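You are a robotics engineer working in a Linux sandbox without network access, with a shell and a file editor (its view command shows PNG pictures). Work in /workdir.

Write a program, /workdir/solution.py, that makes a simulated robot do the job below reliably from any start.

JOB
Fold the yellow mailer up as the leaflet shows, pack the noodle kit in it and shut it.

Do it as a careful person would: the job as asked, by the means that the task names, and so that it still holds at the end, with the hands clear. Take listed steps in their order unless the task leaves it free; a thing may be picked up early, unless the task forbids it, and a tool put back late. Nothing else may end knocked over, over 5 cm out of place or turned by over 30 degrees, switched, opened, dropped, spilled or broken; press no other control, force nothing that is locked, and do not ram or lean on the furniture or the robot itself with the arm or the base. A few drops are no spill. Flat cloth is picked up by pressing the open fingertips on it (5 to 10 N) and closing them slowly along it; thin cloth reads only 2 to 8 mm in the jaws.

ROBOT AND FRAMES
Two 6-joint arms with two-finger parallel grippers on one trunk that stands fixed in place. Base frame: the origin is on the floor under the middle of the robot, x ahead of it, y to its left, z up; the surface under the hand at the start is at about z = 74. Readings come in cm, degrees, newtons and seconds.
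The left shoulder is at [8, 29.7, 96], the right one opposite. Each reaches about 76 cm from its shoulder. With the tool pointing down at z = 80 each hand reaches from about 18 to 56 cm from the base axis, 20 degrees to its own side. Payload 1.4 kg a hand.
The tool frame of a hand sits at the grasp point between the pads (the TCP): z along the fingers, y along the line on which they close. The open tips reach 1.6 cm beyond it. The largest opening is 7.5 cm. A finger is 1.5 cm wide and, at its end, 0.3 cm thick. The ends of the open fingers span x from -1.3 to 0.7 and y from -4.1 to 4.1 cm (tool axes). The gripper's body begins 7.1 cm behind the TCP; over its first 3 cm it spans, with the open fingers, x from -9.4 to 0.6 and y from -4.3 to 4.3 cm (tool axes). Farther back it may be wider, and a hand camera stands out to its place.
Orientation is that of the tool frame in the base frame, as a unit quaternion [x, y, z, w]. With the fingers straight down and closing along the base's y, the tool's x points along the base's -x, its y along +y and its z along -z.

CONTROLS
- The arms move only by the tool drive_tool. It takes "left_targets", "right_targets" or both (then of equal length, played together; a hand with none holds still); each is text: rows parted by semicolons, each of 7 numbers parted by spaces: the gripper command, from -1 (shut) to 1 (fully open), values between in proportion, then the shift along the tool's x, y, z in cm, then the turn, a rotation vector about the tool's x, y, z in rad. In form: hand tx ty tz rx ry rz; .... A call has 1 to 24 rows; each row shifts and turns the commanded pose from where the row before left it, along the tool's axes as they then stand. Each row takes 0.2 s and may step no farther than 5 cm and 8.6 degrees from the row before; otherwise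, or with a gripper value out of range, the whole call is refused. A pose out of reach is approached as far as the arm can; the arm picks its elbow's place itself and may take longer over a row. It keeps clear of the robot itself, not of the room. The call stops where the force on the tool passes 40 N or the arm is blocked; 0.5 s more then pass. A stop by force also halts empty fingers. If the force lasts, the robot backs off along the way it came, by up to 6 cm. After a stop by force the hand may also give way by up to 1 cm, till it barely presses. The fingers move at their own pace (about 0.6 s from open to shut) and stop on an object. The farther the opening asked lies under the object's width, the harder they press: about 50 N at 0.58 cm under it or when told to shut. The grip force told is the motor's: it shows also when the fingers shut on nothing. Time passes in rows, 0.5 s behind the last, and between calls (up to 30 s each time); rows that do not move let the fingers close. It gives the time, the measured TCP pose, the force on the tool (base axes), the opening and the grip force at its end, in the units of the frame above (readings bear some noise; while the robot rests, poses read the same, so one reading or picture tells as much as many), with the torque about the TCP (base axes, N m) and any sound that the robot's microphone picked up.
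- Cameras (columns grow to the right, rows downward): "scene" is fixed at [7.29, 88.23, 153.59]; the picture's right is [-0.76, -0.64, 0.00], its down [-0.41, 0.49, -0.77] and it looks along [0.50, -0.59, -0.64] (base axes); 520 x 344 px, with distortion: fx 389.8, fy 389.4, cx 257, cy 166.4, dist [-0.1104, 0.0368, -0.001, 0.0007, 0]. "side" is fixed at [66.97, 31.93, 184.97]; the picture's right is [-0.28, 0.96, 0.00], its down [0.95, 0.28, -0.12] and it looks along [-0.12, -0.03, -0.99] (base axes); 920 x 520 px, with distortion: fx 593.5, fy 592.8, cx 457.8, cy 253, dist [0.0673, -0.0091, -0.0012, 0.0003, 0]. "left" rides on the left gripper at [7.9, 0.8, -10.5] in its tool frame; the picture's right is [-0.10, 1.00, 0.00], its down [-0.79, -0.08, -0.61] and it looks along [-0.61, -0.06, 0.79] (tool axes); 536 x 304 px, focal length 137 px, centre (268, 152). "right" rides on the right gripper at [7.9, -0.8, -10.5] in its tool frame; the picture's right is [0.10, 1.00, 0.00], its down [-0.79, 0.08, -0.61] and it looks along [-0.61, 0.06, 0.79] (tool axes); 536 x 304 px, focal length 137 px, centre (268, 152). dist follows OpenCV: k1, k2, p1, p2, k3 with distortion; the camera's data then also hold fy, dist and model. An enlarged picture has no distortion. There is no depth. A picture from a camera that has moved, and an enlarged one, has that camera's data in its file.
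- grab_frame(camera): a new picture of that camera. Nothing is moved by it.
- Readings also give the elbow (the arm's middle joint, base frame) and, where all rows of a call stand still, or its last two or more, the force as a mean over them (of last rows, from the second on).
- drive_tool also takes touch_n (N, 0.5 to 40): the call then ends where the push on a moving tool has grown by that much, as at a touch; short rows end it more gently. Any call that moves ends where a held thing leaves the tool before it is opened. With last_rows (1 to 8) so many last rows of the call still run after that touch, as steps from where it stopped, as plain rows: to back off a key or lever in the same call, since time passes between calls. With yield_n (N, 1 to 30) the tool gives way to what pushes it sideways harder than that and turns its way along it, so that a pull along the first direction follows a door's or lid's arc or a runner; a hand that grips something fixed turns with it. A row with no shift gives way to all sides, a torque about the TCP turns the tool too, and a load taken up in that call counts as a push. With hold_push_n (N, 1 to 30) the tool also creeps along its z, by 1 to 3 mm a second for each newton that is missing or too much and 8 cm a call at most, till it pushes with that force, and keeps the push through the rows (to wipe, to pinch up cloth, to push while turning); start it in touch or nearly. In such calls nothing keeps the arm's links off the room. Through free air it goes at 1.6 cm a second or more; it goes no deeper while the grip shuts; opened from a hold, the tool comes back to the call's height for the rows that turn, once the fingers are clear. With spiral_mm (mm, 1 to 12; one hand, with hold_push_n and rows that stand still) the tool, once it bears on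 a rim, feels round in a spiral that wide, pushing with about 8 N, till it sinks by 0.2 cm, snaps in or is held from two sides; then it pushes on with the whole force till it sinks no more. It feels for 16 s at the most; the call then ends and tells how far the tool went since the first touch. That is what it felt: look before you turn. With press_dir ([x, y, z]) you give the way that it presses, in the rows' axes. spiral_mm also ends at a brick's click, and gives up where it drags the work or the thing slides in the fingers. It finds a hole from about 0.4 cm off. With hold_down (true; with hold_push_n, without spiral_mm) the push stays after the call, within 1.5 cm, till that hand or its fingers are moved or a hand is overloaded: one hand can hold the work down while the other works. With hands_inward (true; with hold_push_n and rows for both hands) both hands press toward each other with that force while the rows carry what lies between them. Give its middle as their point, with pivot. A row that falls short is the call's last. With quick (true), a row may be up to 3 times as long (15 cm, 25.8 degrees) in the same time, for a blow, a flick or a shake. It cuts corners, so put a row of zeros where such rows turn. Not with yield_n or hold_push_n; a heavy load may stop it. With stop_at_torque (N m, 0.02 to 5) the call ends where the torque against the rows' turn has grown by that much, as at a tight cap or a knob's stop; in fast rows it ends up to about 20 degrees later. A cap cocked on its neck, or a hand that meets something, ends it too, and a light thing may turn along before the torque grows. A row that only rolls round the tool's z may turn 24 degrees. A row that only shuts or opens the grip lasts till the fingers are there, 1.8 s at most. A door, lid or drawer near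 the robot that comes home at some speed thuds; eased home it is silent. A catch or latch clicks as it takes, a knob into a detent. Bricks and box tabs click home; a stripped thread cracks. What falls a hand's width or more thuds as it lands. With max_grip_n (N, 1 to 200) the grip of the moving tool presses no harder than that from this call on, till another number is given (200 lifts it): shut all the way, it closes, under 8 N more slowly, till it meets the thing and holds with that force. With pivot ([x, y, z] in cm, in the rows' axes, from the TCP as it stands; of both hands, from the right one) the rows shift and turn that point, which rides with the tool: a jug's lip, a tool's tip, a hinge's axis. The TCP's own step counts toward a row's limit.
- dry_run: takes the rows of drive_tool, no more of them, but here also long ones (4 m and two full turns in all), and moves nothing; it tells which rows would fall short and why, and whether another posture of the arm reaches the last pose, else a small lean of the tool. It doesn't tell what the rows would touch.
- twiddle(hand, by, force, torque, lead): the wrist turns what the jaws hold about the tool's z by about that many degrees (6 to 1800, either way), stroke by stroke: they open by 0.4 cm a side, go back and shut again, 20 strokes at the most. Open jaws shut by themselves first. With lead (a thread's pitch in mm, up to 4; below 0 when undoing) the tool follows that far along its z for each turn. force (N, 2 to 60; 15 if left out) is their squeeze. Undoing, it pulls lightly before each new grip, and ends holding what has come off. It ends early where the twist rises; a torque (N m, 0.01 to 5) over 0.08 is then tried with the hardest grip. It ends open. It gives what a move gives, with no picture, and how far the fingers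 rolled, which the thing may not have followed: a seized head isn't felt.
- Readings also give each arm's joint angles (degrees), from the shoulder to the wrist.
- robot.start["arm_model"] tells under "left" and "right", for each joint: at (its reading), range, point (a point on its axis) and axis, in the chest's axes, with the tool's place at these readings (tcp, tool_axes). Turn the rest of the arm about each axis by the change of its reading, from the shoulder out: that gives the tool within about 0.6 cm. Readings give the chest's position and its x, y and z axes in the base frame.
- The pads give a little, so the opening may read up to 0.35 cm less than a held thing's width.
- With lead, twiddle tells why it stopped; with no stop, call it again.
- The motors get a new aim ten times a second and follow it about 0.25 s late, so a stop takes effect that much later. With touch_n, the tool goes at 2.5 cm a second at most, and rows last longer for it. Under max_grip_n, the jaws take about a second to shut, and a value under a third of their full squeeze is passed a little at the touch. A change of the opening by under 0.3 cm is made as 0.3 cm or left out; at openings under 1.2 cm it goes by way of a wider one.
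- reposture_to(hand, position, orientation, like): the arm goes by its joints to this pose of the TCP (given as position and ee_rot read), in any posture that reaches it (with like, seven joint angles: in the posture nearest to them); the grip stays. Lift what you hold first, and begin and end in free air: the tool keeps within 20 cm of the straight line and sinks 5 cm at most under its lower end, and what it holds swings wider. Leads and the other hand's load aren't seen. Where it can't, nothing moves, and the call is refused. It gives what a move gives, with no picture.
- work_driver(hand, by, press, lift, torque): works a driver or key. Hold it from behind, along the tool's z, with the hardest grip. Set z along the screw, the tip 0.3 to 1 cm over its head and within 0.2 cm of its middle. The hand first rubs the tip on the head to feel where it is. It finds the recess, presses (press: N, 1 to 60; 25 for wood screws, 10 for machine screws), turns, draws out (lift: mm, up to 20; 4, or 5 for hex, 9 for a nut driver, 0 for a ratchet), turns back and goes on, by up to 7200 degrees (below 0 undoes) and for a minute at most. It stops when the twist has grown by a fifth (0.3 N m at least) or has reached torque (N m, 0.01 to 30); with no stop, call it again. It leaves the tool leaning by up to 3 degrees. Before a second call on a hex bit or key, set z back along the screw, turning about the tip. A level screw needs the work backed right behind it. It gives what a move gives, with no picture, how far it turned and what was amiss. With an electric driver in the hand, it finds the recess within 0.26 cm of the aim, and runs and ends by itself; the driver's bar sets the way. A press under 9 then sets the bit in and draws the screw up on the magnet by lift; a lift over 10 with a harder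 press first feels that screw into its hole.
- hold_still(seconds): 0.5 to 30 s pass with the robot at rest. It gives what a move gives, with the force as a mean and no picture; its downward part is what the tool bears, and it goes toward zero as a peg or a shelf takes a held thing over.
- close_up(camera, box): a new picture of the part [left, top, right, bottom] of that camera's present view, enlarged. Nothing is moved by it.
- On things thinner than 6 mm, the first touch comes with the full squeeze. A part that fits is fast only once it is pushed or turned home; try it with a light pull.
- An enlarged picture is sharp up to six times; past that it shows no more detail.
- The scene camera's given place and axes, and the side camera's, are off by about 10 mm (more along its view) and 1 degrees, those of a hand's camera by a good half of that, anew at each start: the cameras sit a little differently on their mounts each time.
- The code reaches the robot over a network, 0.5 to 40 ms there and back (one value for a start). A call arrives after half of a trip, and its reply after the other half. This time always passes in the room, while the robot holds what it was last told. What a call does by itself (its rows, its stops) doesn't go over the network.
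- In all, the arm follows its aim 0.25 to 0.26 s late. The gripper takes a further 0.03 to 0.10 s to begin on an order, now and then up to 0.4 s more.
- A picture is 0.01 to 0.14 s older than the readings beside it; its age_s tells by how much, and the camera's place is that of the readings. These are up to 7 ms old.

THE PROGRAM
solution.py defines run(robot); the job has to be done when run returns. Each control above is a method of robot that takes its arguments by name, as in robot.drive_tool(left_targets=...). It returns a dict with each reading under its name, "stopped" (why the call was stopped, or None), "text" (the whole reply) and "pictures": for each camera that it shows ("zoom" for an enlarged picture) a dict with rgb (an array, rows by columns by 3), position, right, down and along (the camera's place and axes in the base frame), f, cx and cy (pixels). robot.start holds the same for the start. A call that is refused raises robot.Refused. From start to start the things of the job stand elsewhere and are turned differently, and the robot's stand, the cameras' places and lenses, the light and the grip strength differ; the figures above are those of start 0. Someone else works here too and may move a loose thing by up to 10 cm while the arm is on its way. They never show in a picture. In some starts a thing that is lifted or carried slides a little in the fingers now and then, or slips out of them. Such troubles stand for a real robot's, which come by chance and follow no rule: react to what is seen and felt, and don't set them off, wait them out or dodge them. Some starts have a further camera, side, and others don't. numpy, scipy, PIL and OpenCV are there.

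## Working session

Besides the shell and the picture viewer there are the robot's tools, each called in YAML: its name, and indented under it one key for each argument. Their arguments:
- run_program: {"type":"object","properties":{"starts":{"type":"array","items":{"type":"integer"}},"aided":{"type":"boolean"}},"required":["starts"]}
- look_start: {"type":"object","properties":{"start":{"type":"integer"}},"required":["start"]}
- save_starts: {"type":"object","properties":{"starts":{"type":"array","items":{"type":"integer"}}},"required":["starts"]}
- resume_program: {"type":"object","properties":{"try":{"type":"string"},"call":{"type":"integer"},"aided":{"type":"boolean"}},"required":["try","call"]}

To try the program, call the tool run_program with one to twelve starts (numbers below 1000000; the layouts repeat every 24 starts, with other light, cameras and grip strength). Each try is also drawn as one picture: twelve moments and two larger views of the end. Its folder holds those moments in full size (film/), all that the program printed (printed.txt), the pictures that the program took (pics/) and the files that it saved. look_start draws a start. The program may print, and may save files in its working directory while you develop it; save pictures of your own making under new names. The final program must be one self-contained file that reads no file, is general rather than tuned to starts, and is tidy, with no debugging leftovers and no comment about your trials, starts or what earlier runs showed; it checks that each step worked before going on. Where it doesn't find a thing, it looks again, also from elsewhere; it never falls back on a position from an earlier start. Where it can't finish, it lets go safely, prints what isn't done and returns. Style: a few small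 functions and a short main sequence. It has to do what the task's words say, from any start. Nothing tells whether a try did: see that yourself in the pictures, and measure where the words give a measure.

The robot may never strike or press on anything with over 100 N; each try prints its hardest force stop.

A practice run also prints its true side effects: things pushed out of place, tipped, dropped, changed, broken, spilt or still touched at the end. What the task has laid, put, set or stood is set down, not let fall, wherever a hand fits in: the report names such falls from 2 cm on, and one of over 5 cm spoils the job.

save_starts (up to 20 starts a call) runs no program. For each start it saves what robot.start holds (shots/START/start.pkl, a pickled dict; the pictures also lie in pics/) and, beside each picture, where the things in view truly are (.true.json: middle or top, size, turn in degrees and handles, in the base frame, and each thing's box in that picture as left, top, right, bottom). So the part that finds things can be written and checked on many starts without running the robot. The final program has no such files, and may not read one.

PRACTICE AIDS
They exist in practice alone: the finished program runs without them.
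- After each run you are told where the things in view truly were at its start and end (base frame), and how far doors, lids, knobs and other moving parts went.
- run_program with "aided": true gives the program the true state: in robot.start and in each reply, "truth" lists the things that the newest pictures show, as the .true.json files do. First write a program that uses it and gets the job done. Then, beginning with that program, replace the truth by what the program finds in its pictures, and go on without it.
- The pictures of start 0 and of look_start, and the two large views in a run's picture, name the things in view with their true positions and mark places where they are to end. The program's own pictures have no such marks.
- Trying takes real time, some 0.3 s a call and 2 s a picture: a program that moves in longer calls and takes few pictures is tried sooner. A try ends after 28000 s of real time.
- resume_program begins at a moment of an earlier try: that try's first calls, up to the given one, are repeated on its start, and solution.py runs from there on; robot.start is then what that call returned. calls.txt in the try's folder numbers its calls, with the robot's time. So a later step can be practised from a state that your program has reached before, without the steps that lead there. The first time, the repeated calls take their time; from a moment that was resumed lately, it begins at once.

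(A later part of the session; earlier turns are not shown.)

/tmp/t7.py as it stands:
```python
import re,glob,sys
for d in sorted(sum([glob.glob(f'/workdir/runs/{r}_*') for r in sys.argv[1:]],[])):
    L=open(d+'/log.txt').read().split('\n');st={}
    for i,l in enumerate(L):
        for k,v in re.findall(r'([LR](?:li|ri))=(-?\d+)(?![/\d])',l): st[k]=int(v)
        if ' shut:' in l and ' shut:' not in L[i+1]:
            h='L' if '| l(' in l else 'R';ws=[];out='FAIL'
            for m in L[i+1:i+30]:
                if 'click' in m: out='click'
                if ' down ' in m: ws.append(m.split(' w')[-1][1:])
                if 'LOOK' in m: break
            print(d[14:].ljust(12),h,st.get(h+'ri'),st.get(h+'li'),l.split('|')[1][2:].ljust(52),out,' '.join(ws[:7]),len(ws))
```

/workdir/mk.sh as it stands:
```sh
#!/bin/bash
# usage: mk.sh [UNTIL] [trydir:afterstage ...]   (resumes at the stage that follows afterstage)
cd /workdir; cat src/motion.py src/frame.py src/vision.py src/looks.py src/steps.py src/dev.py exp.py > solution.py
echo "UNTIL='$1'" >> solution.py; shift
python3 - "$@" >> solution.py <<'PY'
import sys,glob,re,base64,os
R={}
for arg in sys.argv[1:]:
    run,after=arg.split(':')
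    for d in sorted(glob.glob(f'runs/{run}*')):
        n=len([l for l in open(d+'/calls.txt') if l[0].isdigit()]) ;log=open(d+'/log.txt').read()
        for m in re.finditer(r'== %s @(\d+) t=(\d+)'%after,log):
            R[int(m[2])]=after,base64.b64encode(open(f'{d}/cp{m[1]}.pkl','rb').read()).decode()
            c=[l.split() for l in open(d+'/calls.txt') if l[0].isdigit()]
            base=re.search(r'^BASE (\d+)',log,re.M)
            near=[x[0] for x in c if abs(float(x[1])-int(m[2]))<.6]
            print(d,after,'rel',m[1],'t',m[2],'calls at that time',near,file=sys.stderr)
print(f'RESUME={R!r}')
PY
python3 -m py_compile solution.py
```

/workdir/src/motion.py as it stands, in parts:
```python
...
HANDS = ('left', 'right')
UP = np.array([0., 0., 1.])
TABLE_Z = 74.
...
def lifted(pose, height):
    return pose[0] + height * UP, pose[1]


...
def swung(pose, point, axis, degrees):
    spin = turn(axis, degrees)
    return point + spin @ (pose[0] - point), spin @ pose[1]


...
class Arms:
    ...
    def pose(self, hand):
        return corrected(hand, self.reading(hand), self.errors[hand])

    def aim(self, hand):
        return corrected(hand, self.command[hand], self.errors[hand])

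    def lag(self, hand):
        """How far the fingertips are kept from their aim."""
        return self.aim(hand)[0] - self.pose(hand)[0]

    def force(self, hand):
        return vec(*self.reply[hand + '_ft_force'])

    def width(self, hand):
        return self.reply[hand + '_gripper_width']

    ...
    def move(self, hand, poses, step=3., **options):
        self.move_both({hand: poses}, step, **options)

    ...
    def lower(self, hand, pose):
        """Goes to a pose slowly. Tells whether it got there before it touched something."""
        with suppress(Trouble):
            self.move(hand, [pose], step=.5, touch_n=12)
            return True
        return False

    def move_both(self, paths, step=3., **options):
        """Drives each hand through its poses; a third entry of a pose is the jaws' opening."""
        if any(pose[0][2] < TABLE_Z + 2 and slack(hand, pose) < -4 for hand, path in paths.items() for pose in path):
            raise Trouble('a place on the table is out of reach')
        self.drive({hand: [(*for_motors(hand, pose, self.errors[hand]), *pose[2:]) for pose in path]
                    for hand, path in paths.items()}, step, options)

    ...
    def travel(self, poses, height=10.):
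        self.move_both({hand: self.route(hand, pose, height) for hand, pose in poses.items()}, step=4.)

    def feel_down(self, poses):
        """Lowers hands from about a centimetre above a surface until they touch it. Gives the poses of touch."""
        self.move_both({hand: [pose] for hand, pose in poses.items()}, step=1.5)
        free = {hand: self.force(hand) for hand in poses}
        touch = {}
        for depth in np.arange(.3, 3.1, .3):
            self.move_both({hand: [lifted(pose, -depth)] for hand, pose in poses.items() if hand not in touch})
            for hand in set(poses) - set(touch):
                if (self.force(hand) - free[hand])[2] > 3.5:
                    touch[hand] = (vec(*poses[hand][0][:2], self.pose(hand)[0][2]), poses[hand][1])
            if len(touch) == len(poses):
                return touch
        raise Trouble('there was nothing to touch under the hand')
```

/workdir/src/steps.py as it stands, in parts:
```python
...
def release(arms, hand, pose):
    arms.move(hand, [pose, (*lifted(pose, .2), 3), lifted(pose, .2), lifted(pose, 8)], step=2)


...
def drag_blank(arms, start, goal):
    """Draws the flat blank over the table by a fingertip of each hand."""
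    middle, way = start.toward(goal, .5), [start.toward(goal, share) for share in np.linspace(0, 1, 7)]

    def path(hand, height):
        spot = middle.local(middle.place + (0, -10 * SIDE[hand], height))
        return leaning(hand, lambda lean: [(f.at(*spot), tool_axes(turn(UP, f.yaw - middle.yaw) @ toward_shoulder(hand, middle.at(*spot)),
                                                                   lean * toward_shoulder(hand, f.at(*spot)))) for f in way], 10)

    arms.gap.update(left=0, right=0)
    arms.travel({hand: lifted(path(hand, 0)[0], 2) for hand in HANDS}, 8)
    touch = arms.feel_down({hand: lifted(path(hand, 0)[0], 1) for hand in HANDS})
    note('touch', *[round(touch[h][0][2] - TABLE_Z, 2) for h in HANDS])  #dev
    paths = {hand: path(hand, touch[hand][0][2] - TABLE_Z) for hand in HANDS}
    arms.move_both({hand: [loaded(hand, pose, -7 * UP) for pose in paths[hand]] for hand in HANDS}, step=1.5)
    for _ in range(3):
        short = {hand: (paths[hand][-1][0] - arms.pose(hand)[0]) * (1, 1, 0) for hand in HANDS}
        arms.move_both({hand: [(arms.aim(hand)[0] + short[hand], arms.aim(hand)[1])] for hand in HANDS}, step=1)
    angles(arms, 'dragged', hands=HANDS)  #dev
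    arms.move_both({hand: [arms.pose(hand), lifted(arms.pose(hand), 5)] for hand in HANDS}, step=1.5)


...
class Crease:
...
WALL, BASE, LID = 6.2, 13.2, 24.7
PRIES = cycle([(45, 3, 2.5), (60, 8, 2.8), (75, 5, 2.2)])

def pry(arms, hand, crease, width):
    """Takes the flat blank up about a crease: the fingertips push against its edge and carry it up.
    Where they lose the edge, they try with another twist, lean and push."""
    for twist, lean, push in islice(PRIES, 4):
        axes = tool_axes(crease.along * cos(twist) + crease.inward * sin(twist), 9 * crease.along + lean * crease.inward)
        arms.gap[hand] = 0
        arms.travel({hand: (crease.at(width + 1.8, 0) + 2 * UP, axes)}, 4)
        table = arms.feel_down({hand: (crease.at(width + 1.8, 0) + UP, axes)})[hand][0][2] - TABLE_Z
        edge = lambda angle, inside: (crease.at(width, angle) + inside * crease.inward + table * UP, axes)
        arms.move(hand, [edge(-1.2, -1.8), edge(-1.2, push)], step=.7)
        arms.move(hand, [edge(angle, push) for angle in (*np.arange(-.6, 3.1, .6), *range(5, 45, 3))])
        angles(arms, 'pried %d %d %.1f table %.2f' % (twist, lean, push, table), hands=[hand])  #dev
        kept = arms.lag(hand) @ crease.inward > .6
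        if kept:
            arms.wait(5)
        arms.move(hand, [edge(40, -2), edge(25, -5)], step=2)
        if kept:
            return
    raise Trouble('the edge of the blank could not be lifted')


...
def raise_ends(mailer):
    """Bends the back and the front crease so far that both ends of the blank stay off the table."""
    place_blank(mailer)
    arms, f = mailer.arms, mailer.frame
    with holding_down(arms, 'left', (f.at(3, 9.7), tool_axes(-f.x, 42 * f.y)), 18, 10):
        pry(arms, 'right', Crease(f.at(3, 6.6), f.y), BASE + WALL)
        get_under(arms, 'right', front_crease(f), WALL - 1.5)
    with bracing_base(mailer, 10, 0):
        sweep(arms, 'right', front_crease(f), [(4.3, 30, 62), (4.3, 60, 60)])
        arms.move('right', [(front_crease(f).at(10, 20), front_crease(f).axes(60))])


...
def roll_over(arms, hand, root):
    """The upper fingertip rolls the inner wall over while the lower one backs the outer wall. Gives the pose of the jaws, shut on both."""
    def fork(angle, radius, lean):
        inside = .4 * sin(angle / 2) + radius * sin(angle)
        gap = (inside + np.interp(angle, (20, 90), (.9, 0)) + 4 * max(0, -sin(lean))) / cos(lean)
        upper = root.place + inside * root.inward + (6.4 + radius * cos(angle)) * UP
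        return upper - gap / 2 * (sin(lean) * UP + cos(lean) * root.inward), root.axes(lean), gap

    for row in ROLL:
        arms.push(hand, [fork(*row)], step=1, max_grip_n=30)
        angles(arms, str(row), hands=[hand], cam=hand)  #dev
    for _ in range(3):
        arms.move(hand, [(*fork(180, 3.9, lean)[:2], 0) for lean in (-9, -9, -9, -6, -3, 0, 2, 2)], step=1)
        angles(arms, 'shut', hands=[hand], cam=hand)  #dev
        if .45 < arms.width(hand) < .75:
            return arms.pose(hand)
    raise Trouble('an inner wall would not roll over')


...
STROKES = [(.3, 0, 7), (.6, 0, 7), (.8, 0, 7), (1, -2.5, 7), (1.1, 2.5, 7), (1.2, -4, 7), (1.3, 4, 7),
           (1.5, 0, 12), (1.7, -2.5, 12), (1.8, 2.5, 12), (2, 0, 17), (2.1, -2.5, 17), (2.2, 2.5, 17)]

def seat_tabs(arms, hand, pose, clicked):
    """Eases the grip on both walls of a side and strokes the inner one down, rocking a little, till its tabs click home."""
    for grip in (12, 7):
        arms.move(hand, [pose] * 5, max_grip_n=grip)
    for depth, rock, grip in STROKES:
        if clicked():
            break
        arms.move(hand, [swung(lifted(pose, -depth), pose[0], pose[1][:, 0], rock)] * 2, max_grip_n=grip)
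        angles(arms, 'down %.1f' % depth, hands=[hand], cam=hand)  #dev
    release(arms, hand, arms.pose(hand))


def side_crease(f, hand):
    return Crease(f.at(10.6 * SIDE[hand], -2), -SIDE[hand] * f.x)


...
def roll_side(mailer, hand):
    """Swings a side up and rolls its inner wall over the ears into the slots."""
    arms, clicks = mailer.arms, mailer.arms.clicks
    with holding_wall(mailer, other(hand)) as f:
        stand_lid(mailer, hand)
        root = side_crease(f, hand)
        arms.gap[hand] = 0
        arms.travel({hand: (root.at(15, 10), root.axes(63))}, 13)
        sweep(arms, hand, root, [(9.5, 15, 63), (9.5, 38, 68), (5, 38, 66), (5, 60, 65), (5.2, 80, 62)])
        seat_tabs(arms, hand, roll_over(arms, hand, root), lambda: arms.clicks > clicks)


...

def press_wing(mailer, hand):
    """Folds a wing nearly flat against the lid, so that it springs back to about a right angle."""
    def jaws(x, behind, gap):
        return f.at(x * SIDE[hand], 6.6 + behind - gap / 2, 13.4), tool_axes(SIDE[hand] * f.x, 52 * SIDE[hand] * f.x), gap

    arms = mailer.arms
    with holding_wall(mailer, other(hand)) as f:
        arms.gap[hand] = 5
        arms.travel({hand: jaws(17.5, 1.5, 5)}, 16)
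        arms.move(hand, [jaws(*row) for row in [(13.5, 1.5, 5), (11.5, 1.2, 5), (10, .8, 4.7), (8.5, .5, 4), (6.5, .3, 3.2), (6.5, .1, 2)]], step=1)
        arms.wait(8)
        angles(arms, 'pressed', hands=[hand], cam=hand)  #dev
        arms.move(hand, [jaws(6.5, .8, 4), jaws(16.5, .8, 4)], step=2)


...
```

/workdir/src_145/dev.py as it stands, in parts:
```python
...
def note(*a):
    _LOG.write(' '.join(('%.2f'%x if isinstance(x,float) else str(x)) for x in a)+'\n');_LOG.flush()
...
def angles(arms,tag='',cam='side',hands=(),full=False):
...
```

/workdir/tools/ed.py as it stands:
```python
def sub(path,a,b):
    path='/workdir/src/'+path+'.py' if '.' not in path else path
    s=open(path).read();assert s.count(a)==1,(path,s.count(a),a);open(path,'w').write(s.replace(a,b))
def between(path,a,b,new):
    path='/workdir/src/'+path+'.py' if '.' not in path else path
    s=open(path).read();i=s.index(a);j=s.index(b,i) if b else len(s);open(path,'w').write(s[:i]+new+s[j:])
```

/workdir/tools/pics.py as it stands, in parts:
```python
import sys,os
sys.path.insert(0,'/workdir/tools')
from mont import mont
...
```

```bash
cd /workdir; ls runs | tail -14; grep -nE 'pried|touch|trouble|==' runs/146_*26*/log.txt | cut -c1-190 | head -40; echo; grep -hE 'pried' runs/14[056]_*/log.txt | grep -v _26 | cut -c1-190 | head -70
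```

```text
145_start31
145_start5
146_start14
146_start16
146_start18
146_start25
146_start26
146_start27
146_start28
146_start30
146_start31
146_start32
146_start33
146_start34
2:== calibrated @58 t=112
6:== aside @74 t=174
9:touch 0.23 0.71
13:touch 0.27 0.23
17:touch 0.32 0.08
21:touch 0.33 0.06
24:touch left 0.32
25:#168 pried 45 3 2.5 table -0.12:  | r(2.5 -4.7 13.7) lag(0.1 0.1 -0.3) F(-2 -2 -1) w0.04
26:#179 pried 60 8 2.8 table -0.08:  | r(2.5 -4.4 13.6) lag(0.1 0.1 -0.2) F(-2 -1 -0) w0.04
27:#190 pried 75 5 2.2 table -0.11:  | r(2.5 -4.9 13.7) lag(0.2 0.0 -0.3) F(-1 -0 -0) w0.04
28:#202 pried 45 3 2.5 table -0.19: M(42.1 0.6 7 0)  | r(2.7 -4.7 13.6) lag(0.1 0.1 -0.3) F(-1 -1 -1) w0.04
29:  trouble in not folded: back, front the edge of the blank could not be lifted
32:touch left 0.35
33:#233 pried 60 8 2.8 table -0.16:  | r(2.5 -4.4 13.8) lag(0.2 0.1 -0.4) F(-3 -1 0)
34:#245 pried 75 5 2.2 table -0.18:  | r(2.5 -4.8 13.7) lag(0.2 -0.1 -0.4) F(-1 -0 1)
35:#257 pried 45 3 2.5 table -0.16:  | r(2.7 -4.9 13.9) lag(0.0 0.2 -0.6) F(-2 -1 -1)
36:#269 pried 60 8 2.8 table -0.12:  | r(2.7 -4.6 14.0) lag(0.2 0.2 -0.6) F(0 -0 -1)
37:  trouble in not folded: back, front the edge of the blank could not be lifted
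40:touch left 0.37
41:#300 pried 75 5 2.2 table -0.21:  | r(2.6 -5.0 13.9) lag(0.1 0.0 -0.6) F(-2 -2 -0)
42:#313 pried 45 3 2.5 table -0.19:  | r(2.6 -4.7 14.0) lag(0.1 0.1 -0.7) F(-2 -2 0)
43:#326 pried 60 8 2.8 table -0.13:  | r(2.6 -4.4 14.0) lag(0.1 0.1 -0.6) F(-2 -2 0)
44:#339 pried 75 5 2.2 table -0.18:  | r(2.6 -5.0 14.0) lag(0.1 0.0 -0.7) F(-2 -1 -0)
45:  trouble in not folded: back, front the edge of the blank could not be lifted
48:touch left 0.34
49:#371 pried 45 3 2.5 table -0.15:  | r(2.5 -4.5 14.2) lag(0.2 0.0 -0.8) F(-3 -1 -1) w0.08
50:#384 pried 60 8 2.8 table -0.15:  | r(2.6 -4.3 14.2) lag(0.1 0.1 -0.8) F(-3 -2 -2) w0.08
51:#397 pried 75 5 2.2 table -0.11:  | r(2.4 -4.8 14.3) lag(0.3 -0.0 -0.9) F(-2 -2 -0) w0.08
52:#411 pried 45 3 2.5 table -0.17:  | r(2.5 -4.6 14.2) lag(0.2 0.1 -0.9) F(-2 -1 -0) w0.08
53:  trouble in not folded: back, front the edge of the blank could not be lifted

#126 pried 45 3 2.5 table -0.11: M(41.7 2.1 7 38) ba=38 fr=34  | r(2.5 -7.9 13.5) lag(0.2 1.8 -0.1) F(-1 -5 3)
#181 pried 45 3 2.5 table -0.10: M(40.7 2.7 -1 43) ba=43 fr=10  | r(3.1 -9.1 13.5) lag(0.1 2.6 -0.1) F(-1 -7 4)
#226 pried 60 8 2.8 table -0.12: M(40.5 2.4 -1 41) ba=41 fr=42  | r(3.1 -6.7 13.4) lag(-0.1 0.5 -0.1) F(-1 -2 -0)
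#236 pried 75 5 2.2 table -0.08: M(40.5 2.2 -1 39) ba=39  | r(2.9 -7.0 13.6) lag(0.1 0.5 -0.2) F(-1 -2 -1)
#247 pried 45 3 2.5 table -0.11: M(40.5 2.2 -1 40)  | r(3.0 -6.7 13.5) lag(0.0 0.4 -0.2) F(-1 -2 -1)
#258 pried 60 8 2.8 table -0.09: fr=46  | r(2.9 -6.4 13.6) lag(0.1 0.4 -0.2) F(-1 -3 -1)
#213 pried 45 3 2.5 table -0.13: M(40.7 2.5 -3 42) ba=42 fr=11  | r(2.8 -9.1 13.5) lag(0.1 2.5 -0.1) F(-1 -7 5)
#145 pried 45 3 2.5 table -0.29: M(41.2 2.3 6 41) ba=41 fr=14  | r(2.6 -8.7 13.2) lag(0.2 2.5 0.0) F(-2 -7 6)
#183 pried 45 3 2.5 table -0.20: M(41.4 2.3 -1 42) ba=42 fr=12  | r(2.6 -8.8 13.4) lag(0.1 2.6 -0.1) F(-1 -8 4)
#166 pried 45 3 2.5 table -0.07: M(41.3 2.6 -1 41) ba=41 fr=12  | r(3.0 -8.9 13.6) lag(0.0 2.7 -0.2) F(-2 -7 5)
#177 pried 45 3 2.5 table 0.05: M(41.1 2.4 0 42) ba=42 fr=13  | r(2.7 -8.8 13.6) lag(0.3 2.5 -0.1) F(-1 -8 5)
#221 pried 45 3 2.5 table -0.00: M(40.6 2.8 -1 44) ba=44 fr=12  | r(3.1 -8.6 13.8) lag(0.0 2.2 -0.3) F(-2 -7 4)
#154 pried 45 3 2.5 table -0.08: M(41.1 2.6 2 42) ba=42 fr=12  | r(2.6 -8.8 13.6) lag(0.5 2.6 -0.2) F(-2 -9 5)
#229 pried 45 3 2.5 table -0.07: M(40.9 2.4 -1 43) ba=43 fr=14  | r(2.9 -8.7 13.7) lag(0.0 2.4 -0.3) F(-1 -7 4)
#201 pried 45 3 2.5 table -0.19: M(40.9 2.1 0 40) ba=40 fr=23  | r(3.0 -8.2 13.5) lag(0.1 2.4 -0.2) F(-2 -7 4)
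#163 pried 45 3 2.5 table -0.15: M(41.2 2.7 -1 42) ba=42 fr=12  | r(2.9 -9.2 13.3) lag(-0.0 2.6 -0.0) F(-2 -7 4)
#146 pried 45 3 2.5 table -0.01: M(41.1 0.7 1 2) ba=2  | r(3.2 -4.7 13.5) lag(-0.3 0.1 -0.0) F(-2 -1 1)
#156 pried 60 8 2.8 table -0.00: M(41.0 2.5 1 43) ba=44 fr=13  | r(2.8 -8.7 13.8) lag(0.1 2.7 -0.3) F(-2 -7 5)
#190 pried 45 3 2.5 table -0.24: M(40.9 2.4 -2 41) ba=41 fr=13  | r(2.9 -8.9 13.3) lag(0.0 2.7 -0.1) F(-1 -8 6)
#180 pried 45 3 2.5 table 0.03: M(40.9 2.9 2 43) ba=43 fr=12  | r(2.8 -8.7 13.8) lag(0.0 2.5 -0.3) F(-1 -6 5)
#283 pried 45 3 2.5 table -0.09: M(40.9 2.3 -3 42) ba=42 fr=11  | r(2.7 -9.0 13.6) lag(0.2 2.7 -0.2) F(-1 -7 4)
#162 pried 45 3 2.5 table -0.09: M(41.0 2.4 -3 41) ba=41 fr=14  | r(2.8 -9.0 13.4) lag(0.1 2.8 -0.0) F(-1 -8 6)
#161 pried 45 3 2.5 table -0.19: M(41.2 2.4 1 40) ba=40 fr=14  | r(2.9 -9.0 13.3) lag(-0.0 2.7 0.0) F(-0 -8 5)
#218 pried 45 3 2.5 table -0.16: M(41.2 2.2 -4 42) ba=42 fr=12  | r(2.8 -8.7 13.6) lag(0.1 2.7 -0.3) F(-1 -8 6)
#205 pried 45 3 2.5 table -0.12: M(40.5 2.4 -3 42) ba=42 fr=13  | r(2.8 -9.2 13.5) lag(0.1 2.9 -0.1) F(0 -7 6)
#192 pried 45 3 2.5 table -0.19: M(41.2 2.3 -2 41) ba=41 fr=13  | r(3.1 -8.8 13.3) lag(-0.1 2.6 -0.0) F(-0 -8 6)
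#128 pried 45 3 2.5 table -0.08: M(41.3 1.7 5 34) ba=34 fr=48  | r(2.9 -7.1 13.6) lag(0.0 1.1 -0.2) F(-2 -3 1)
#168 pried 45 3 2.5 table -0.12:  | r(2.5 -4.7 13.7) lag(0.1 0.1 -0.3) F(-2 -2 -1) w0.04
#179 pried 60 8 2.8 table -0.08:  | r(2.5 -4.4 13.6) lag(0.1 0.1 -0.2) F(-2 -1 -0) w0.04
#190 pried 75 5 2.2 table -0.11:  | r(2.5 -4.9 13.7) lag(0.2 0.0 -0.3) F(-1 -0 -0) w0.04
#202 pried 45 3 2.5 table -0.19: M(42.1 0.6 7 0)  | r(2.7 -4.7 13.6) lag(0.1 0.1 -0.3) F(-1 -1 -1) w0.04
#233 pried 60 8 2.8 table -0.16:  | r(2.5 -4.4 13.8) lag(0.2 0.1 -0.4) F(-3 -1 0)
#245 pried 75 5 2.2 table -0.18:  | r(2.5 -4.8 13.7) lag(0.2 -0.1 -0.4) F(-1 -0 1)
#257 pried 45 3 2.5 table -0.16:  | r(2.7 -4.9 13.9) lag(0.0 0.2 -0.6) F(-2 -1 -1)
#269 pried 60 8 2.8 table -0.12:  | r(2.7 -4.6 14.0) lag(0.2 0.2 -0.6) F(0 -0 -1)
#300 pried 75 5 2.2 table -0.21:  | r(2.6 -5.0 13.9) lag(0.1 0.0 -0.6) F(-2 -2 -0)
#313 pried 45 3 2.5 table -0.19:  | r(2.6 -4.7 14.0) lag(0.1 0.1 -0.7) F(-2 -2 0)
#326 pried 60 8 2.8 table -0.13:  | r(2.6 -4.4 14.0) lag(0.1 0.1 -0.6) F(-2 -2 0)
#339 pried 75 5 2.2 table -0.18:  | r(2.6 -5.0 14.0) lag(0.1 0.0 -0.7) F(-2 -1 -0)
#371 pried 45 3 2.5 table -0.15:  | r(2.5 -4.5 14.2) lag(0.2 0.0 -0.8) F(-3 -1 -1) w0.08
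#384 pried 60 8 2.8 table -0.15:  | r(2.6 -4.3 14.2) lag(0.1 0.1 -0.8) F(-3 -2 -2) w0.08
#397 pried 75 5 2.2 table -0.11:  | r(2.4 -4.8 14.3) lag(0.3 -0.0 -0.9) F(-2 -2 -0) w0.08
#411 pried 45 3 2.5 table -0.17:  | r(2.5 -4.6 14.2) lag(0.2 0.1 -0.9) F(-2 -1 -0) w0.08
#187 pried 45 3 2.5 table -0.17: M(40.5 2.3 -3 42) ba=42 fr=12  | r(2.8 -8.9 13.4) lag(-0.0 2.6 -0.1) F(0 -6 5)
#183 pried 45 3 2.5 table -0.13: M(41.0 1.5 6 33) ba=33 fr=51  | r(3.1 -6.5 13.4) lag(0.2 1.1 -0.1) F(-3 -4 0)
#183 pried 45 3 2.5 table -0.04: M(40.4 2.4 -2 42) ba=42 fr=13  | r(3.0 -8.8 13.7) lag(0.1 2.6 -0.3) F(-1 -7 5)
#181 pried 45 3 2.5 table -0.08: M(40.8 2.8 1 42) ba=42 fr=11  | r(3.1 -9.0 13.6) lag(-0.1 2.5 -0.2) F(-2 -7 4)
#224 pried 60 8 2.8 table -0.05: M(40.7 3.0 2 40) ba=40 fr=47  | r(3.3 -6.3 13.5) lag(-0.3 0.3 -0.1) F(-1 -2 -2)
#235 pried 75 5 2.2 table -0.12: M(40.7 2.9 2 39) fr=44  | r(3.2 -6.7 13.4) lag(-0.2 0.3 -0.0) F(-2 -2 0)
#246 pried 45 3 2.5 table -0.06: M(40.7 3.0 2 40) fr=46  | r(3.3 -6.4 13.4) lag(-0.3 0.1 0.1) F(-3 -2 -2)
#256 pried 60 8 2.8 table -0.04: fr=49  | r(3.4 -6.1 13.4) lag(-0.3 0.1 -0.0) F(-2 -2 -0)
#179 pried 45 3 2.5 table -0.01: M(41.3 2.3 -2 41) ba=41 fr=15  | r(3.2 -8.7 13.6) lag(-0.0 2.5 -0.2) F(-2 -8 5)
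#165 pried 45 3 2.5 table -0.13: M(41.0 2.4 -2 41) ba=41 fr=13  | r(2.8 -8.8 13.5) lag(0.2 2.7 -0.1) F(-1 -8 4)
#183 pried 45 3 2.5 table -0.02: M(40.5 2.3 -3 43) ba=43 fr=13  | r(2.9 -8.7 13.8) lag(0.1 2.5 -0.3) F(-1 -8 5)
```

```bash
cd /workdir; cp -r src src_146; grep -nE -A14 '== right wing' runs/146_start31/log.txt | cut -c1-200 | head -40; python3 /tmp/t7.py 146
```

```text
136:== right wing @628 t=1140
137-#634 LOOK 0.91 (42.7 -0.1 -89) err(0.2 -0.0 -0.0) LBea=85/90? LFea=84/90? Lri=92/88 RBea=97/90? RFea=83/90?
138-#638 pressed: M(43.1 -1.0 -94 0) Lwi=27 Rwi=91 ba=91 li=7  | l(-8.0 4.8 13.7) lag(0.2 -0.2 -0.3) F(-2 1 2) w1.92
139-#644 LOOK 0.97 (43.2 -0.9 -94) err(0.1 0.0 -0.3) LFea=85/90? Lri=92/88 Lwi=43/42 RBea=97/90? RFea=83/90?
140-#650 LOOK 0.88 (43.4 -0.5 -91) err(0.2 -0.0 0.2) LBea=86/90? LFea=84/90? Lri=92/88 RBea=97/90? RFea=83/90?
141-#654 pressed: M(43.2 -0.6 -92 0) Lwi=36 li=1 tu=-2  | l(-6.6 5.6 13.8) lag(-0.1 0.2 -0.4) F(-2 -1 2) w1.98
142-#660 LOOK 0.96 (43.3 -0.4 -91) err(0.1 0.0 -0.3) LBea=86/90? LFea=84/90? Lri=92/88 RBea=97/90? RFea=83/90?
143-#666 LOOK 0.88 (43.4 -0.3 -90) err(0.2 -0.0 0.6) LBea=85/90? LFea=83/90? Lri=92/88 RBea=97/90? RFea=83/90?
144-#670 pressed: M(43.2 -0.3 -91 0)  | l(-6.4 5.6 13.9) lag(-0.1 0.2 -0.5) F(-2 -0 1) w2.13
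145-#676 LOOK 0.94 (43.2 -0.2 -91) err(0.0 0.1 -0.2) LFea=84/90? RBea=97/90? RFea=83/90?
146-#682 LOOK 0.90 (43.3 -0.4 -90) err(0.2 -0.0 0.6) LFea=83/90? Lri=92/88 RBea=97/90? RFea=83/90?
147-#686 pressed:  | l(-6.5 5.6 13.9) lag(-0.0 0.2 -0.5) F(-2 0 3) w1.98
148-#692 LOOK 0.93 (43.2 -0.3 -92) err(0.0 0.1 -0.5) LFea=84/90? RBea=97/90? RFea=83/90?
149-TROUBLE not folded: left wing
146_start14  L 69 111 (-10.7 -1.9 2.7) lag(-0.1 -0.2 -0.2) F(3 2 7) w0.60  click .66 .66 .66 .63 4
146_start14  R 74 106 (10.4 -2.2 3.0) lag(0.1 -0.1 -0.5) F(-1 -0 12) w0.60 click .66 .66 2
146_start16  L 72 108 (-10.4 -1.6 2.7) lag(-0.1 -0.6 -0.2) F(1 2 8) w0.58  click .64 .64 2
146_start16  R 70 110 (10.7 -1.9 2.7) lag(0.1 -0.3 -0.2) F(-4 1 10) w0.64  FAIL .70 .70 .70 .99 .90 .15 .90 13
146_start16  R 72 108 (10.6 -2.2 2.4) lag(-0.1 -0.1 0.1) F(-5 2 3) w0.67   FAIL .74 .74 .74 .18 .99 .25 .02 13
146_start16  R 72 108 (10.6 -2.0 2.4) lag(-0.0 -0.3 0.1) F(-3 1 5) w0.67   FAIL .77 .77 .77 .12 .99 .28 .70 13
146_start16  R 77 104 (10.6 -2.0 2.3) lag(-0.1 -0.2 0.2) F(-4 -1 -0) w0.67 click .96 .96 .99 .18 .67 5
146_start18  L 72 108 (-10.6 -1.6 2.7) lag(-0.2 -0.4 -0.2) F(2 1 7) w0.58  click .64 .64 .64 .64 4
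146_start18  R 72 108 (10.4 -1.9 2.5) lag(0.2 -0.4 -0.1) F(-3 2 7) w0.58   click .64 .64 .64 3
146_start25  L 71 109 (-10.6 -1.9 2.9) lag(-0.1 -0.3 -0.4) F(2 1 7) w0.59  click .63 .63 .66 3
146_start25  R 75 106 (10.6 -1.9 2.7) lag(0.0 -0.2 -0.2) F(-3 2 6) w0.59   click .70 .70 2
146_start27  L 72 108 (-10.6 -1.9 2.6) lag(-0.1 -0.4 -0.1) F(3 1 4) w0.60  click .67 .68 2
146_start27  R 71 109 (10.4 -1.7 2.8) lag(-0.1 -0.4 -0.3) F(-2 -1 8) w0.59 click .66 .66 .67 3
146_start28  L 66 114 (-10.5 -1.6 2.8) lag(-0.1 -0.3 -0.3) F(2 1 12) w0.59 click .65 .65 .65 3
146_start28  R 73 107 (10.3 -1.9 2.9) lag(-0.0 -0.0 -0.4) F(-3 1 8) w0.59  click .65 .65 .68 .74 4
146_start30  L 84 97 (-10.8 -2.1 2.3) lag(-0.6 0.0 0.2) F(4 -0 3) w0.61   click .61 .61 .61 .65 4
146_start30  R 68 112 (10.5 -2.2 2.3) lag(0.1 -0.0 0.2) F(-4 -2 7) w0.65   FAIL .82 .83 .83 .07 .61 .00 .63 13
146_start30  R 72 109 (10.4 -1.9 2.5) lag(-0.1 -0.1 -0.1) F(-2 1 6) w0.59  click .66 .66 .68 3
146_start31  L 71 109 (-10.4 -1.8 3.1) lag(-0.3 -0.0 -0.6) F(2 1 10) w0.60 click .69 .69 .69 .66 4
146_start31  R 69 111 (10.5 -1.9 2.8) lag(0.2 -0.8 -0.3) F(-2 2 9) w0.60   click .66 .66 2
146_start32  L 72 108 (-10.7 -2.0 3.0) lag(-0.1 -0.3 -0.5) F(3 1 7) w0.65  FAIL .81 .81 .83 .78 .99 .75 .12 13
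146_start32  L 63 117 (-10.6 -2.0 2.9) lag(-0.0 -0.1 -0.4) F(3 1 4) w0.62  FAIL .81 .83 .83 .78 .99 .62 .09 13
146_start32  L 67 113 (-10.7 -2.1 2.7) lag(0.0 0.0 -0.3) F(4 1 2) w0.62    click .78 .78 .78 .73 .99 .62 .14 12
146_start32  R 70 110 (10.5 -3.0 2.5) lag(0.7 0.1 -0.0) F(-3 -0 6) w0.60   click .65 .65 .65 3
146_start33  L 69 111 (-10.5 -1.7 2.5) lag(-0.1 -0.3 -0.0) F(3 2 6) w0.58  click .65 .65 2
146_start33  R 70 110 (10.5 -1.9 2.9) lag(0.3 -0.2 -0.4) F(-3 -0 8) w0.65  FAIL .82 .82 .82 .95 .78 .12 .99 13
146_start33  R 62 118 (10.4 -2.0 2.8) lag(-0.1 -0.1 -0.3) F(-4 2 7) w0.65  FAIL .92 .92 .92 .09 .95 .29 .05 13
146_start33  R 67 113 (10.4 -1.9 2.8) lag(-0.0 -0.1 -0.3) F(-2 -1 4) w0.65 FAIL .78 .78 .78 .12 .99 .26 .05 13
146_start33  R 66 114 (10.4 -2.0 2.8) lag(0.0 0.0 -0.3) F(-3 2 9) w0.65    FAIL .88 .92 .92 .05 .92 .22 .02 13
146_start34  L 70 111 (-10.3 -1.4 2.8) lag(-0.1 -0.6 -0.3) F(3 2 9) w0.61  click .65 .65 .65 3
146_start34  R 70 110 (10.4 -1.5 2.8) lag(0.4 -0.4 -0.3) F(-2 1 9) w0.61   click .65 .65 .65 3
```

```bash
cd /workdir; for d in 146_start31 140_start10 146_start28; do echo "## $d"; sed -n '/== aside/,/== raise/p' runs/$d/log.txt | cut -c1-170; done
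```

```text
## 146_start31
== aside @75 t=176
#80 LOOK 1.00 (46.0 27.0 298) err(0.1 -0.1 0.1)
drag to [41.  1.] -62
touch 0.21 0.67
#91 dragged: M(41.8 12.4 -64 0)  | l(-4.3 2.4 0.2) lag(1.9 -1.5 -0.4) F(-5 2 10) | r(13.8 -6.5 0.3) lag(-0.1 -0.7 -0.7) F(1 -4 7)
#96 LOOK 0.93 (41.9 12.5 296) err(0.1 0.1 -0.3)
drag to [41.  1.] -64
touch 0.24 0.27
#107 dragged: M(41.0 3.6 -64 0)  | l(-6.8 3.1 0.3) lag(1.6 -0.3 -0.5) F(-4 0 10) | r(11.4 -5.7 0.2) lag(0.5 -1.1 -0.4) F(-1 -0 4)
#112 LOOK 0.91 (41.0 3.7 296) err(-0.0 0.1 0.3)
drag to [41.  1.] -19
touch 0.23 0.19
#124 dragged: M(41.1 1.0 -21 0)  | l(-6.8 7.1 0.3) lag(-2.2 -0.1 -0.5) F(3 2 8) | r(6.6 -7.4 0.1) lag(1.2 1.0 -0.5) F(-3 -3 10)
#129 LOOK 0.93 (41.2 1.1 339) err(0.1 0.1 -0.5)
drag to [41.  1.] 5
touch 0.29 0.22
#140 dragged: M(40.9 0.8 -4 0)  | l(-2.9 9.7 0.3) lag(-1.9 0.5 -0.5) F(4 -0 6) | r(3.1 -9.4 0.1) lag(1.8 0.7 -0.5) F(-4 -1 5)
#145 LOOK 0.94 (40.8 0.9 356) err(-0.0 0.1 -0.1)
drag to [41.  1.] 5
touch 0.30 0.13
#157 dragged: M(41.0 1.0 1 0)  | l(-0.7 10.0 0.4) lag(-1.7 0.7 -0.5) F(3 -1 4) | r(0.6 -10.0 0.2) lag(1.5 0.1 -0.5) F(-4 0 6)
#162 LOOK 0.93 (40.9 1.2 361) err(-0.1 0.2 -0.3)
touch left 0.31
#181 pried 45 3 2.5 table -0.08: M(40.8 2.8 1 42) ba=42 fr=11  | r(3.1 -9.0 13.6) lag(-0.1 2.5 -0.2) F(-2 -7 4)
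#186 under: M(40.9 1.2 1 12) ba=12 fr=1  | r(3.7 -9.9 1.4) lag(-0.2 0.0 -0.2) F(1 0 0)
touch left 1.21
#195 swept: M(41.0 1.5 2 2) fr=40  | r(3.5 -9.6 3.1) lag(-0.3 0.4 0.6) F(2 -2 -4)
#202 LOOK 0.92 (40.8 1.6 361) err(0.0 -0.1 -0.5) ba=15/14 fr=11/16
#205 LOOK 0.93 (40.8 1.6 362) err(0.0 -0.1 -0.5)
touch left 0.30
#224 pried 60 8 2.8 table -0.05: M(40.7 3.0 2 40) ba=40 fr=47  | r(3.3 -6.3 13.5) lag(-0.3 0.3 -0.1) F(-1 -2 -2)
#235 pried 75 5 2.2 table -0.12: M(40.7 2.9 2 39) fr=44  | r(3.2 -6.7 13.4) lag(-0.2 0.3 -0.0) F(-2 -2 0)
#246 pried 45 3 2.5 table -0.06: M(40.7 3.0 2 40) fr=46  | r(3.3 -6.4 13.4) lag(-0.3 0.1 0.1) F(-3 -2 -2)
#256 pried 60 8 2.8 table -0.04: fr=49  | r(3.4 -6.1 13.4) lag(-0.3 0.1 -0.0) F(-2 -2 -0)
  trouble in not folded: back, front the edge of the blank could not be lifted
#265 LOOK 0.93 (40.6 1.6 362) err(-0.1 0.0 -0.3) ba=9/8 fr=32/37
== raise @265 t=477
## 140_start10
== aside @91 t=199
#96 LOOK 1.02 (35.7 4.0 250) err(0.0 -0.1 -0.4)
drag to [41.  1.] -65
touch 0.12 0.16
#107 dragged: M(39.4 0.9 -78 0)  | l(-9.3 -0.3 0.2) lag(-0.5 -2.1 -0.5) F(0 4 9) | r(10.2 3.6 0.0) lag(-1.1 2.2 -0.4) F(1 -3 8)
#112 LOOK 1.00 (39.5 0.8 282) err(0.1 -0.1 -0.4)
drag to [41.  1.] -33
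touch 0.12 0.13
#123 dragged: M(40.4 1.0 -54 0)  | l(-9.1 2.8 0.2) lag(-2.3 -1.4 -0.5) F(4 2 8) | r(10.1 -1.7 0.0) lag(0.3 2.4 -0.5) F(-0 -1 12)
#128 LOOK 0.99 (40.5 0.8 306) err(0.1 -0.2 -0.2)
drag to [41.  1.] -9
touch 0.14 0.16
#139 dragged: M(40.7 1.2 -11 0)  | l(-5.4 8.1 0.2) lag(-1.5 0.5 -0.4) F(1 -0 7) | r(6.4 -8.1 0.0) lag(0.1 0.4 -0.5) F(1 0 10)
#144 LOOK 0.98 (40.7 1.1 349) err(-0.0 -0.1 -0.4)
drag to [41.  1.] 5
touch 0.11 0.09
#156 dragged: M(40.8 1.2 -1 0)  | l(-1.5 9.6 0.1) lag(-2.5 0.7 -0.5) F(5 -0 8) | r(2.0 -10.1 0.1) lag(2.1 1.0 -0.5) F(-3 -2 9)
#161 LOOK 0.98 (40.8 1.1 359) err(0.0 -0.1 -0.0)
touch left 0.11
#181 pried 45 3 2.5 table -0.10: M(40.7 2.7 -1 43) ba=43 fr=10  | r(3.1 -9.1 13.5) lag(0.1 2.6 -0.1) F(-1 -7 4)
#186 under: M(40.7 1.1 -1 12) ba=12 fr=1  | r(3.7 -9.9 1.3) lag(-0.1 0.1 -0.1) F(1 0 1)
touch left 1.13
#197 swept: M(40.6 1.0 -1 1) fr=47  | r(3.7 -9.3 3.0) lag(0.0 0.6 0.8) F(1 -4 -4)
#204 LOOK 0.98 (40.5 0.8 359) err(0.1 -0.3 -0.1) ba=15/14 fr=12/20
#207 LOOK 0.99 (40.5 0.8 359) err(0.1 -0.3 -0.1) fr=13/20
touch left 0.13
#226 pried 60 8 2.8 table -0.12: M(40.5 2.4 -1 41) ba=41 fr=42  | r(3.1 -6.7 13.4) lag(-0.1 0.5 -0.1) F(-1 -2 -0)
#236 pried 75 5 2.2 table -0.08: M(40.5 2.2 -1 39) ba=39  | r(2.9 -7.0 13.6) lag(0.1 0.5 -0.2) F(-1 -2 -1)
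#247 pried 45 3 2.5 table -0.11: M(40.5 2.2 -1 40)  | r(3.0 -6.7 13.5) lag(0.0 0.4 -0.2) F(-1 -2 -1)
#258 pried 60 8 2.8 table -0.09: fr=46  | r(2.9 -6.4 13.6) lag(0.1 0.4 -0.2) F(-1 -3 -1)
  trouble in not folded: back, front the edge of the blank could not be lifted
#267 LOOK 0.96 (40.5 0.6 359) err(0.1 -0.2 -0.1) ba=10/9 fr=28/34
== raise @267 t=470
## 146_start28
== aside @77 t=189
#82 LOOK 1.00 (47.6 7.8 137) err(0.2 0.0 0.3)
drag to [49.  1.] 92
touch 0.24 0.24
  !slack #89 left 0/1 -4 [-25.  79.  29.  63.  -0.  18.] [55.  9. 73.]
  !slack #90 left 0/1 -13 [-25.  83.  20.  68.  -0.  18.] [55.  9. 73.]
  trouble in not folded: back, front a place on the table is out of reach
  !slack #90 left 2/3 -19 [-25.  75.  14.  88.  -1.  17.] [52. 10. 84.]
#95 LOOK 0.99 (49.7 2.4 110) err(0.1 0.1 -0.2)
#98 LOOK 0.99 (49.7 2.4 110) err(0.1 0.1 -0.2)
drag to [49.  1.] 65
touch 0.26 0.16
  !slack #105 left 0/1 -6 [-24.  80.  27.  65.   0.  21.] [55.  9. 74.]
  trouble in not folded: back, front a place on the table is out of reach
#111 LOOK 0.97 (49.2 1.5 89) err(0.2 0.2 -0.4)
#114 LOOK 0.97 (49.2 1.4 89) err(0.2 0.1 -0.3)
drag to [44.64  1.  ] 44
touch 0.28 0.15
#125 dragged: M(46.4 0.3 61 0)  | l(9.7 3.1 0.2) lag(0.4 -2.0 -0.6) F(-2 6 9) | r(-10.1 0.9 0.3) lag(-1.9 1.5 -0.6) F(3 -2 7)
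#130 LOOK 0.99 (46.5 0.4 60) err(0.1 0.2 -0.5)
drag to [41.  1.] 15
touch 0.29 0.12
#141 dragged: M(41.0 0.9 19 0)  | l(6.5 7.7 0.3) lag(0.9 -1.3 -0.5) F(-2 4 7) | r(-6.5 -7.3 0.2) lag(-2.6 -0.3 -0.5) F(4 -0 8)
#146 LOOK 1.01 (41.2 1.1 19) err(0.2 0.2 -0.2)
drag to [41.  1.] -1
touch 0.29 0.05
#158 dragged: M(41.3 0.8 7 0)  | l(2.8 9.8 0.3) lag(1.8 -0.7 -0.5) F(-2 1 9) | r(-3.1 -9.2 0.2) lag(-3.1 -0.7 -0.6) F(5 1 10)
#163 LOOK 0.99 (41.3 1.0 7) err(0.1 0.2 -0.5)
touch left 0.21
#183 pried 45 3 2.5 table -0.13: M(41.0 1.5 6 33) ba=33 fr=51  | r(3.1 -6.5 13.4) lag(0.2 1.1 -0.1) F(-3 -4 0)
#188 under: M(41.1 0.5 6 9) ba=9 fr=26  | r(3.5 -9.3 1.4) lag(0.3 0.0 -0.2) F(1 -0 -0)
touch left 0.71
#198 swept: M(41.3 0.6 7 0) fr=56  | r(3.3 -8.9 3.1) lag(0.3 0.5 0.7) F(1 -2 -2)
#205 LOOK 1.00 (41.5 0.6 6) err(0.2 -0.1 -0.7) ba=9/10 fr=21/28
== raise @205 t=402
```

```bash
cd /workdir; cat > /tmp/e.py <<'EOF'
import sys;sys.path.insert(0,'/workdir/tools')
from ed import *
sub('steps',"(5, 60, 65), (5.2, 80, 62)])\n        seat_tabs(arms, hand, roll_over(arms, hand, root), lambda: arms.clicks > clicks)",
 "(5, 60, 65), (5.2, 80, 62), (8.8, 78, 62)])\n        seat_tabs(arms, hand, root, roll_over(arms, hand, root), lambda: arms.clicks > clicks)")
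sub('steps',"(-9, -9, -9, -6, -3, 0, 2, 2)","(-9, -9, -9, -6, -3, -1, -1)")
between('steps','def seat_tabs','def side_crease','''def seat_tabs(arms, hand, root, pose, clicked):
    """Squares the jaws to both walls of a side, eases their grip and strokes the inner wall down, rocking a little, till its tabs click home."""
    def rocked(depth, angle):
        return swung(lifted(pose, -depth), pose[0], np.cross(UP, root.inward), angle)

    for lean in (0, 2.5, -2.5, 5, 0):
        for grip in (30, 12, 7):
            arms.move(hand, [rocked(0, lean)] * 5, max_grip_n=grip)
        angles(arms, 'eased %.1f' % lean, hands=[hand], cam=hand)  #dev
        if arms.width(hand) < .72:
            break
    for depth, rock, grip in STROKES:
        if clicked():
            break
        arms.move(hand, [rocked(depth, lean + rock)] * 2, max_grip_n=grip)
        angles(arms, 'down %.1f' % depth, hands=[hand], cam=hand)  #dev
    release(arms, hand, arms.pose(hand))


''')
sub('steps','''        arms.gap[hand] = 5
        arms.travel({hand: jaws(17.5, 1.5, 5)}, 16)
        arms.move(hand, [jaws(*row) for row in [(13.5, 1.5, 5), (11.5, 1.2, 5), (10, .8, 4.7), (8.5, .5, 4), (6.5, .3, 3.2), (6.5, .1, 2)]], step=1)
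''','''        arms.gap[hand] = WING_PRESS[0][2]
        arms.travel({hand: jaws(*WING_PRESS[0])}, 16)
        arms.move(hand, [jaws(*row) for row in WING_PRESS], step=1)
''')
sub('steps','def press_wing','''# A wing is pressed in by rows of (the jaws' place across the lid, the rear fingertip's room behind it, opening).
WING_PRESS = [(17.5, 1.5, 3.2), (13.6, 1.5, 3.5), (12.5, 1.4, 4.5), (11.5, 1.2, 5), (10, .8, 4.7), (8.5, .5, 4), (6.5, .3, 3.2), (6.5, .1, 2)]


def press_wing''')
sub('steps',"[(4.3, 30, 62), (4.3, 60, 60)]","[(4.3, 30, 62), (4.3, 72, 58)]")
sub('steps','''    for _ in range(3):
        short = {hand: (paths[hand][-1][0] - arms.pose(hand)[0]) * (1, 1, 0) for hand in HANDS}
        arms.move_both({hand: [(arms.aim(hand)[0] + short[hand], arms.aim(hand)[1])] for hand in HANDS}, step=1)
''','''    with suppress(Trouble):
        for _ in range(3):
            short = {hand: (paths[hand][-1][0] - arms.pose(hand)[0]) * (1, 1, 0) for hand in HANDS}
            arms.move_both({hand: [(arms.aim(hand)[0] + short[hand], arms.aim(hand)[1])] for hand in HANDS}, step=1)
''')
sub('motion',"        touch = {}\n","        touch = {}\n        note('  free', *[(h[0], round(self.lag(h)[2], 2), round(free[h][2])) for h in poses])  #dev\n")
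sub('motion',"            if len(touch) == len(poses):\n","            if len(touch) == len(poses):\n                note('  felt', *[(h[0], round(self.lag(h)[2], 2), round(self.force(h)[2])) for h in poses])  #dev\n")
sub('steps',"PRIES = cycle([(45, 3, 2.5), (60, 8, 2.8), (75, 5, 2.2)])","PRIES = cycle([(45, 3, 2.5, 0), (45, 3, 3, .3), (60, 8, 2.8, .15), (75, 5, 2.8, .45)])")
sub('steps',"for twist, lean, push in islice","for twist, lean, push, press in islice")
sub('steps',"[hand][0][2] - TABLE_Z\n        edge","[hand][0][2] - TABLE_Z - press\n        edge")
sub('steps',"        arms.move(hand, [edge(-1.2, -1.8), edge(-1.2, push)], step=.7)\n","        arms.move(hand, [edge(-1.2, -1.8)], step=.7);angles(arms, 'pry down', hands=[hand])  #dev\n        arms.move(hand, [edge(-1.2, -1.8), edge(-1.2, push)], step=.7)\n        angles(arms, 'pry in', hands=[hand], cam='right')  #dev\n")
EOF
python3 /tmp/e.py && ./mk.sh none
```

```text
(no output)
```

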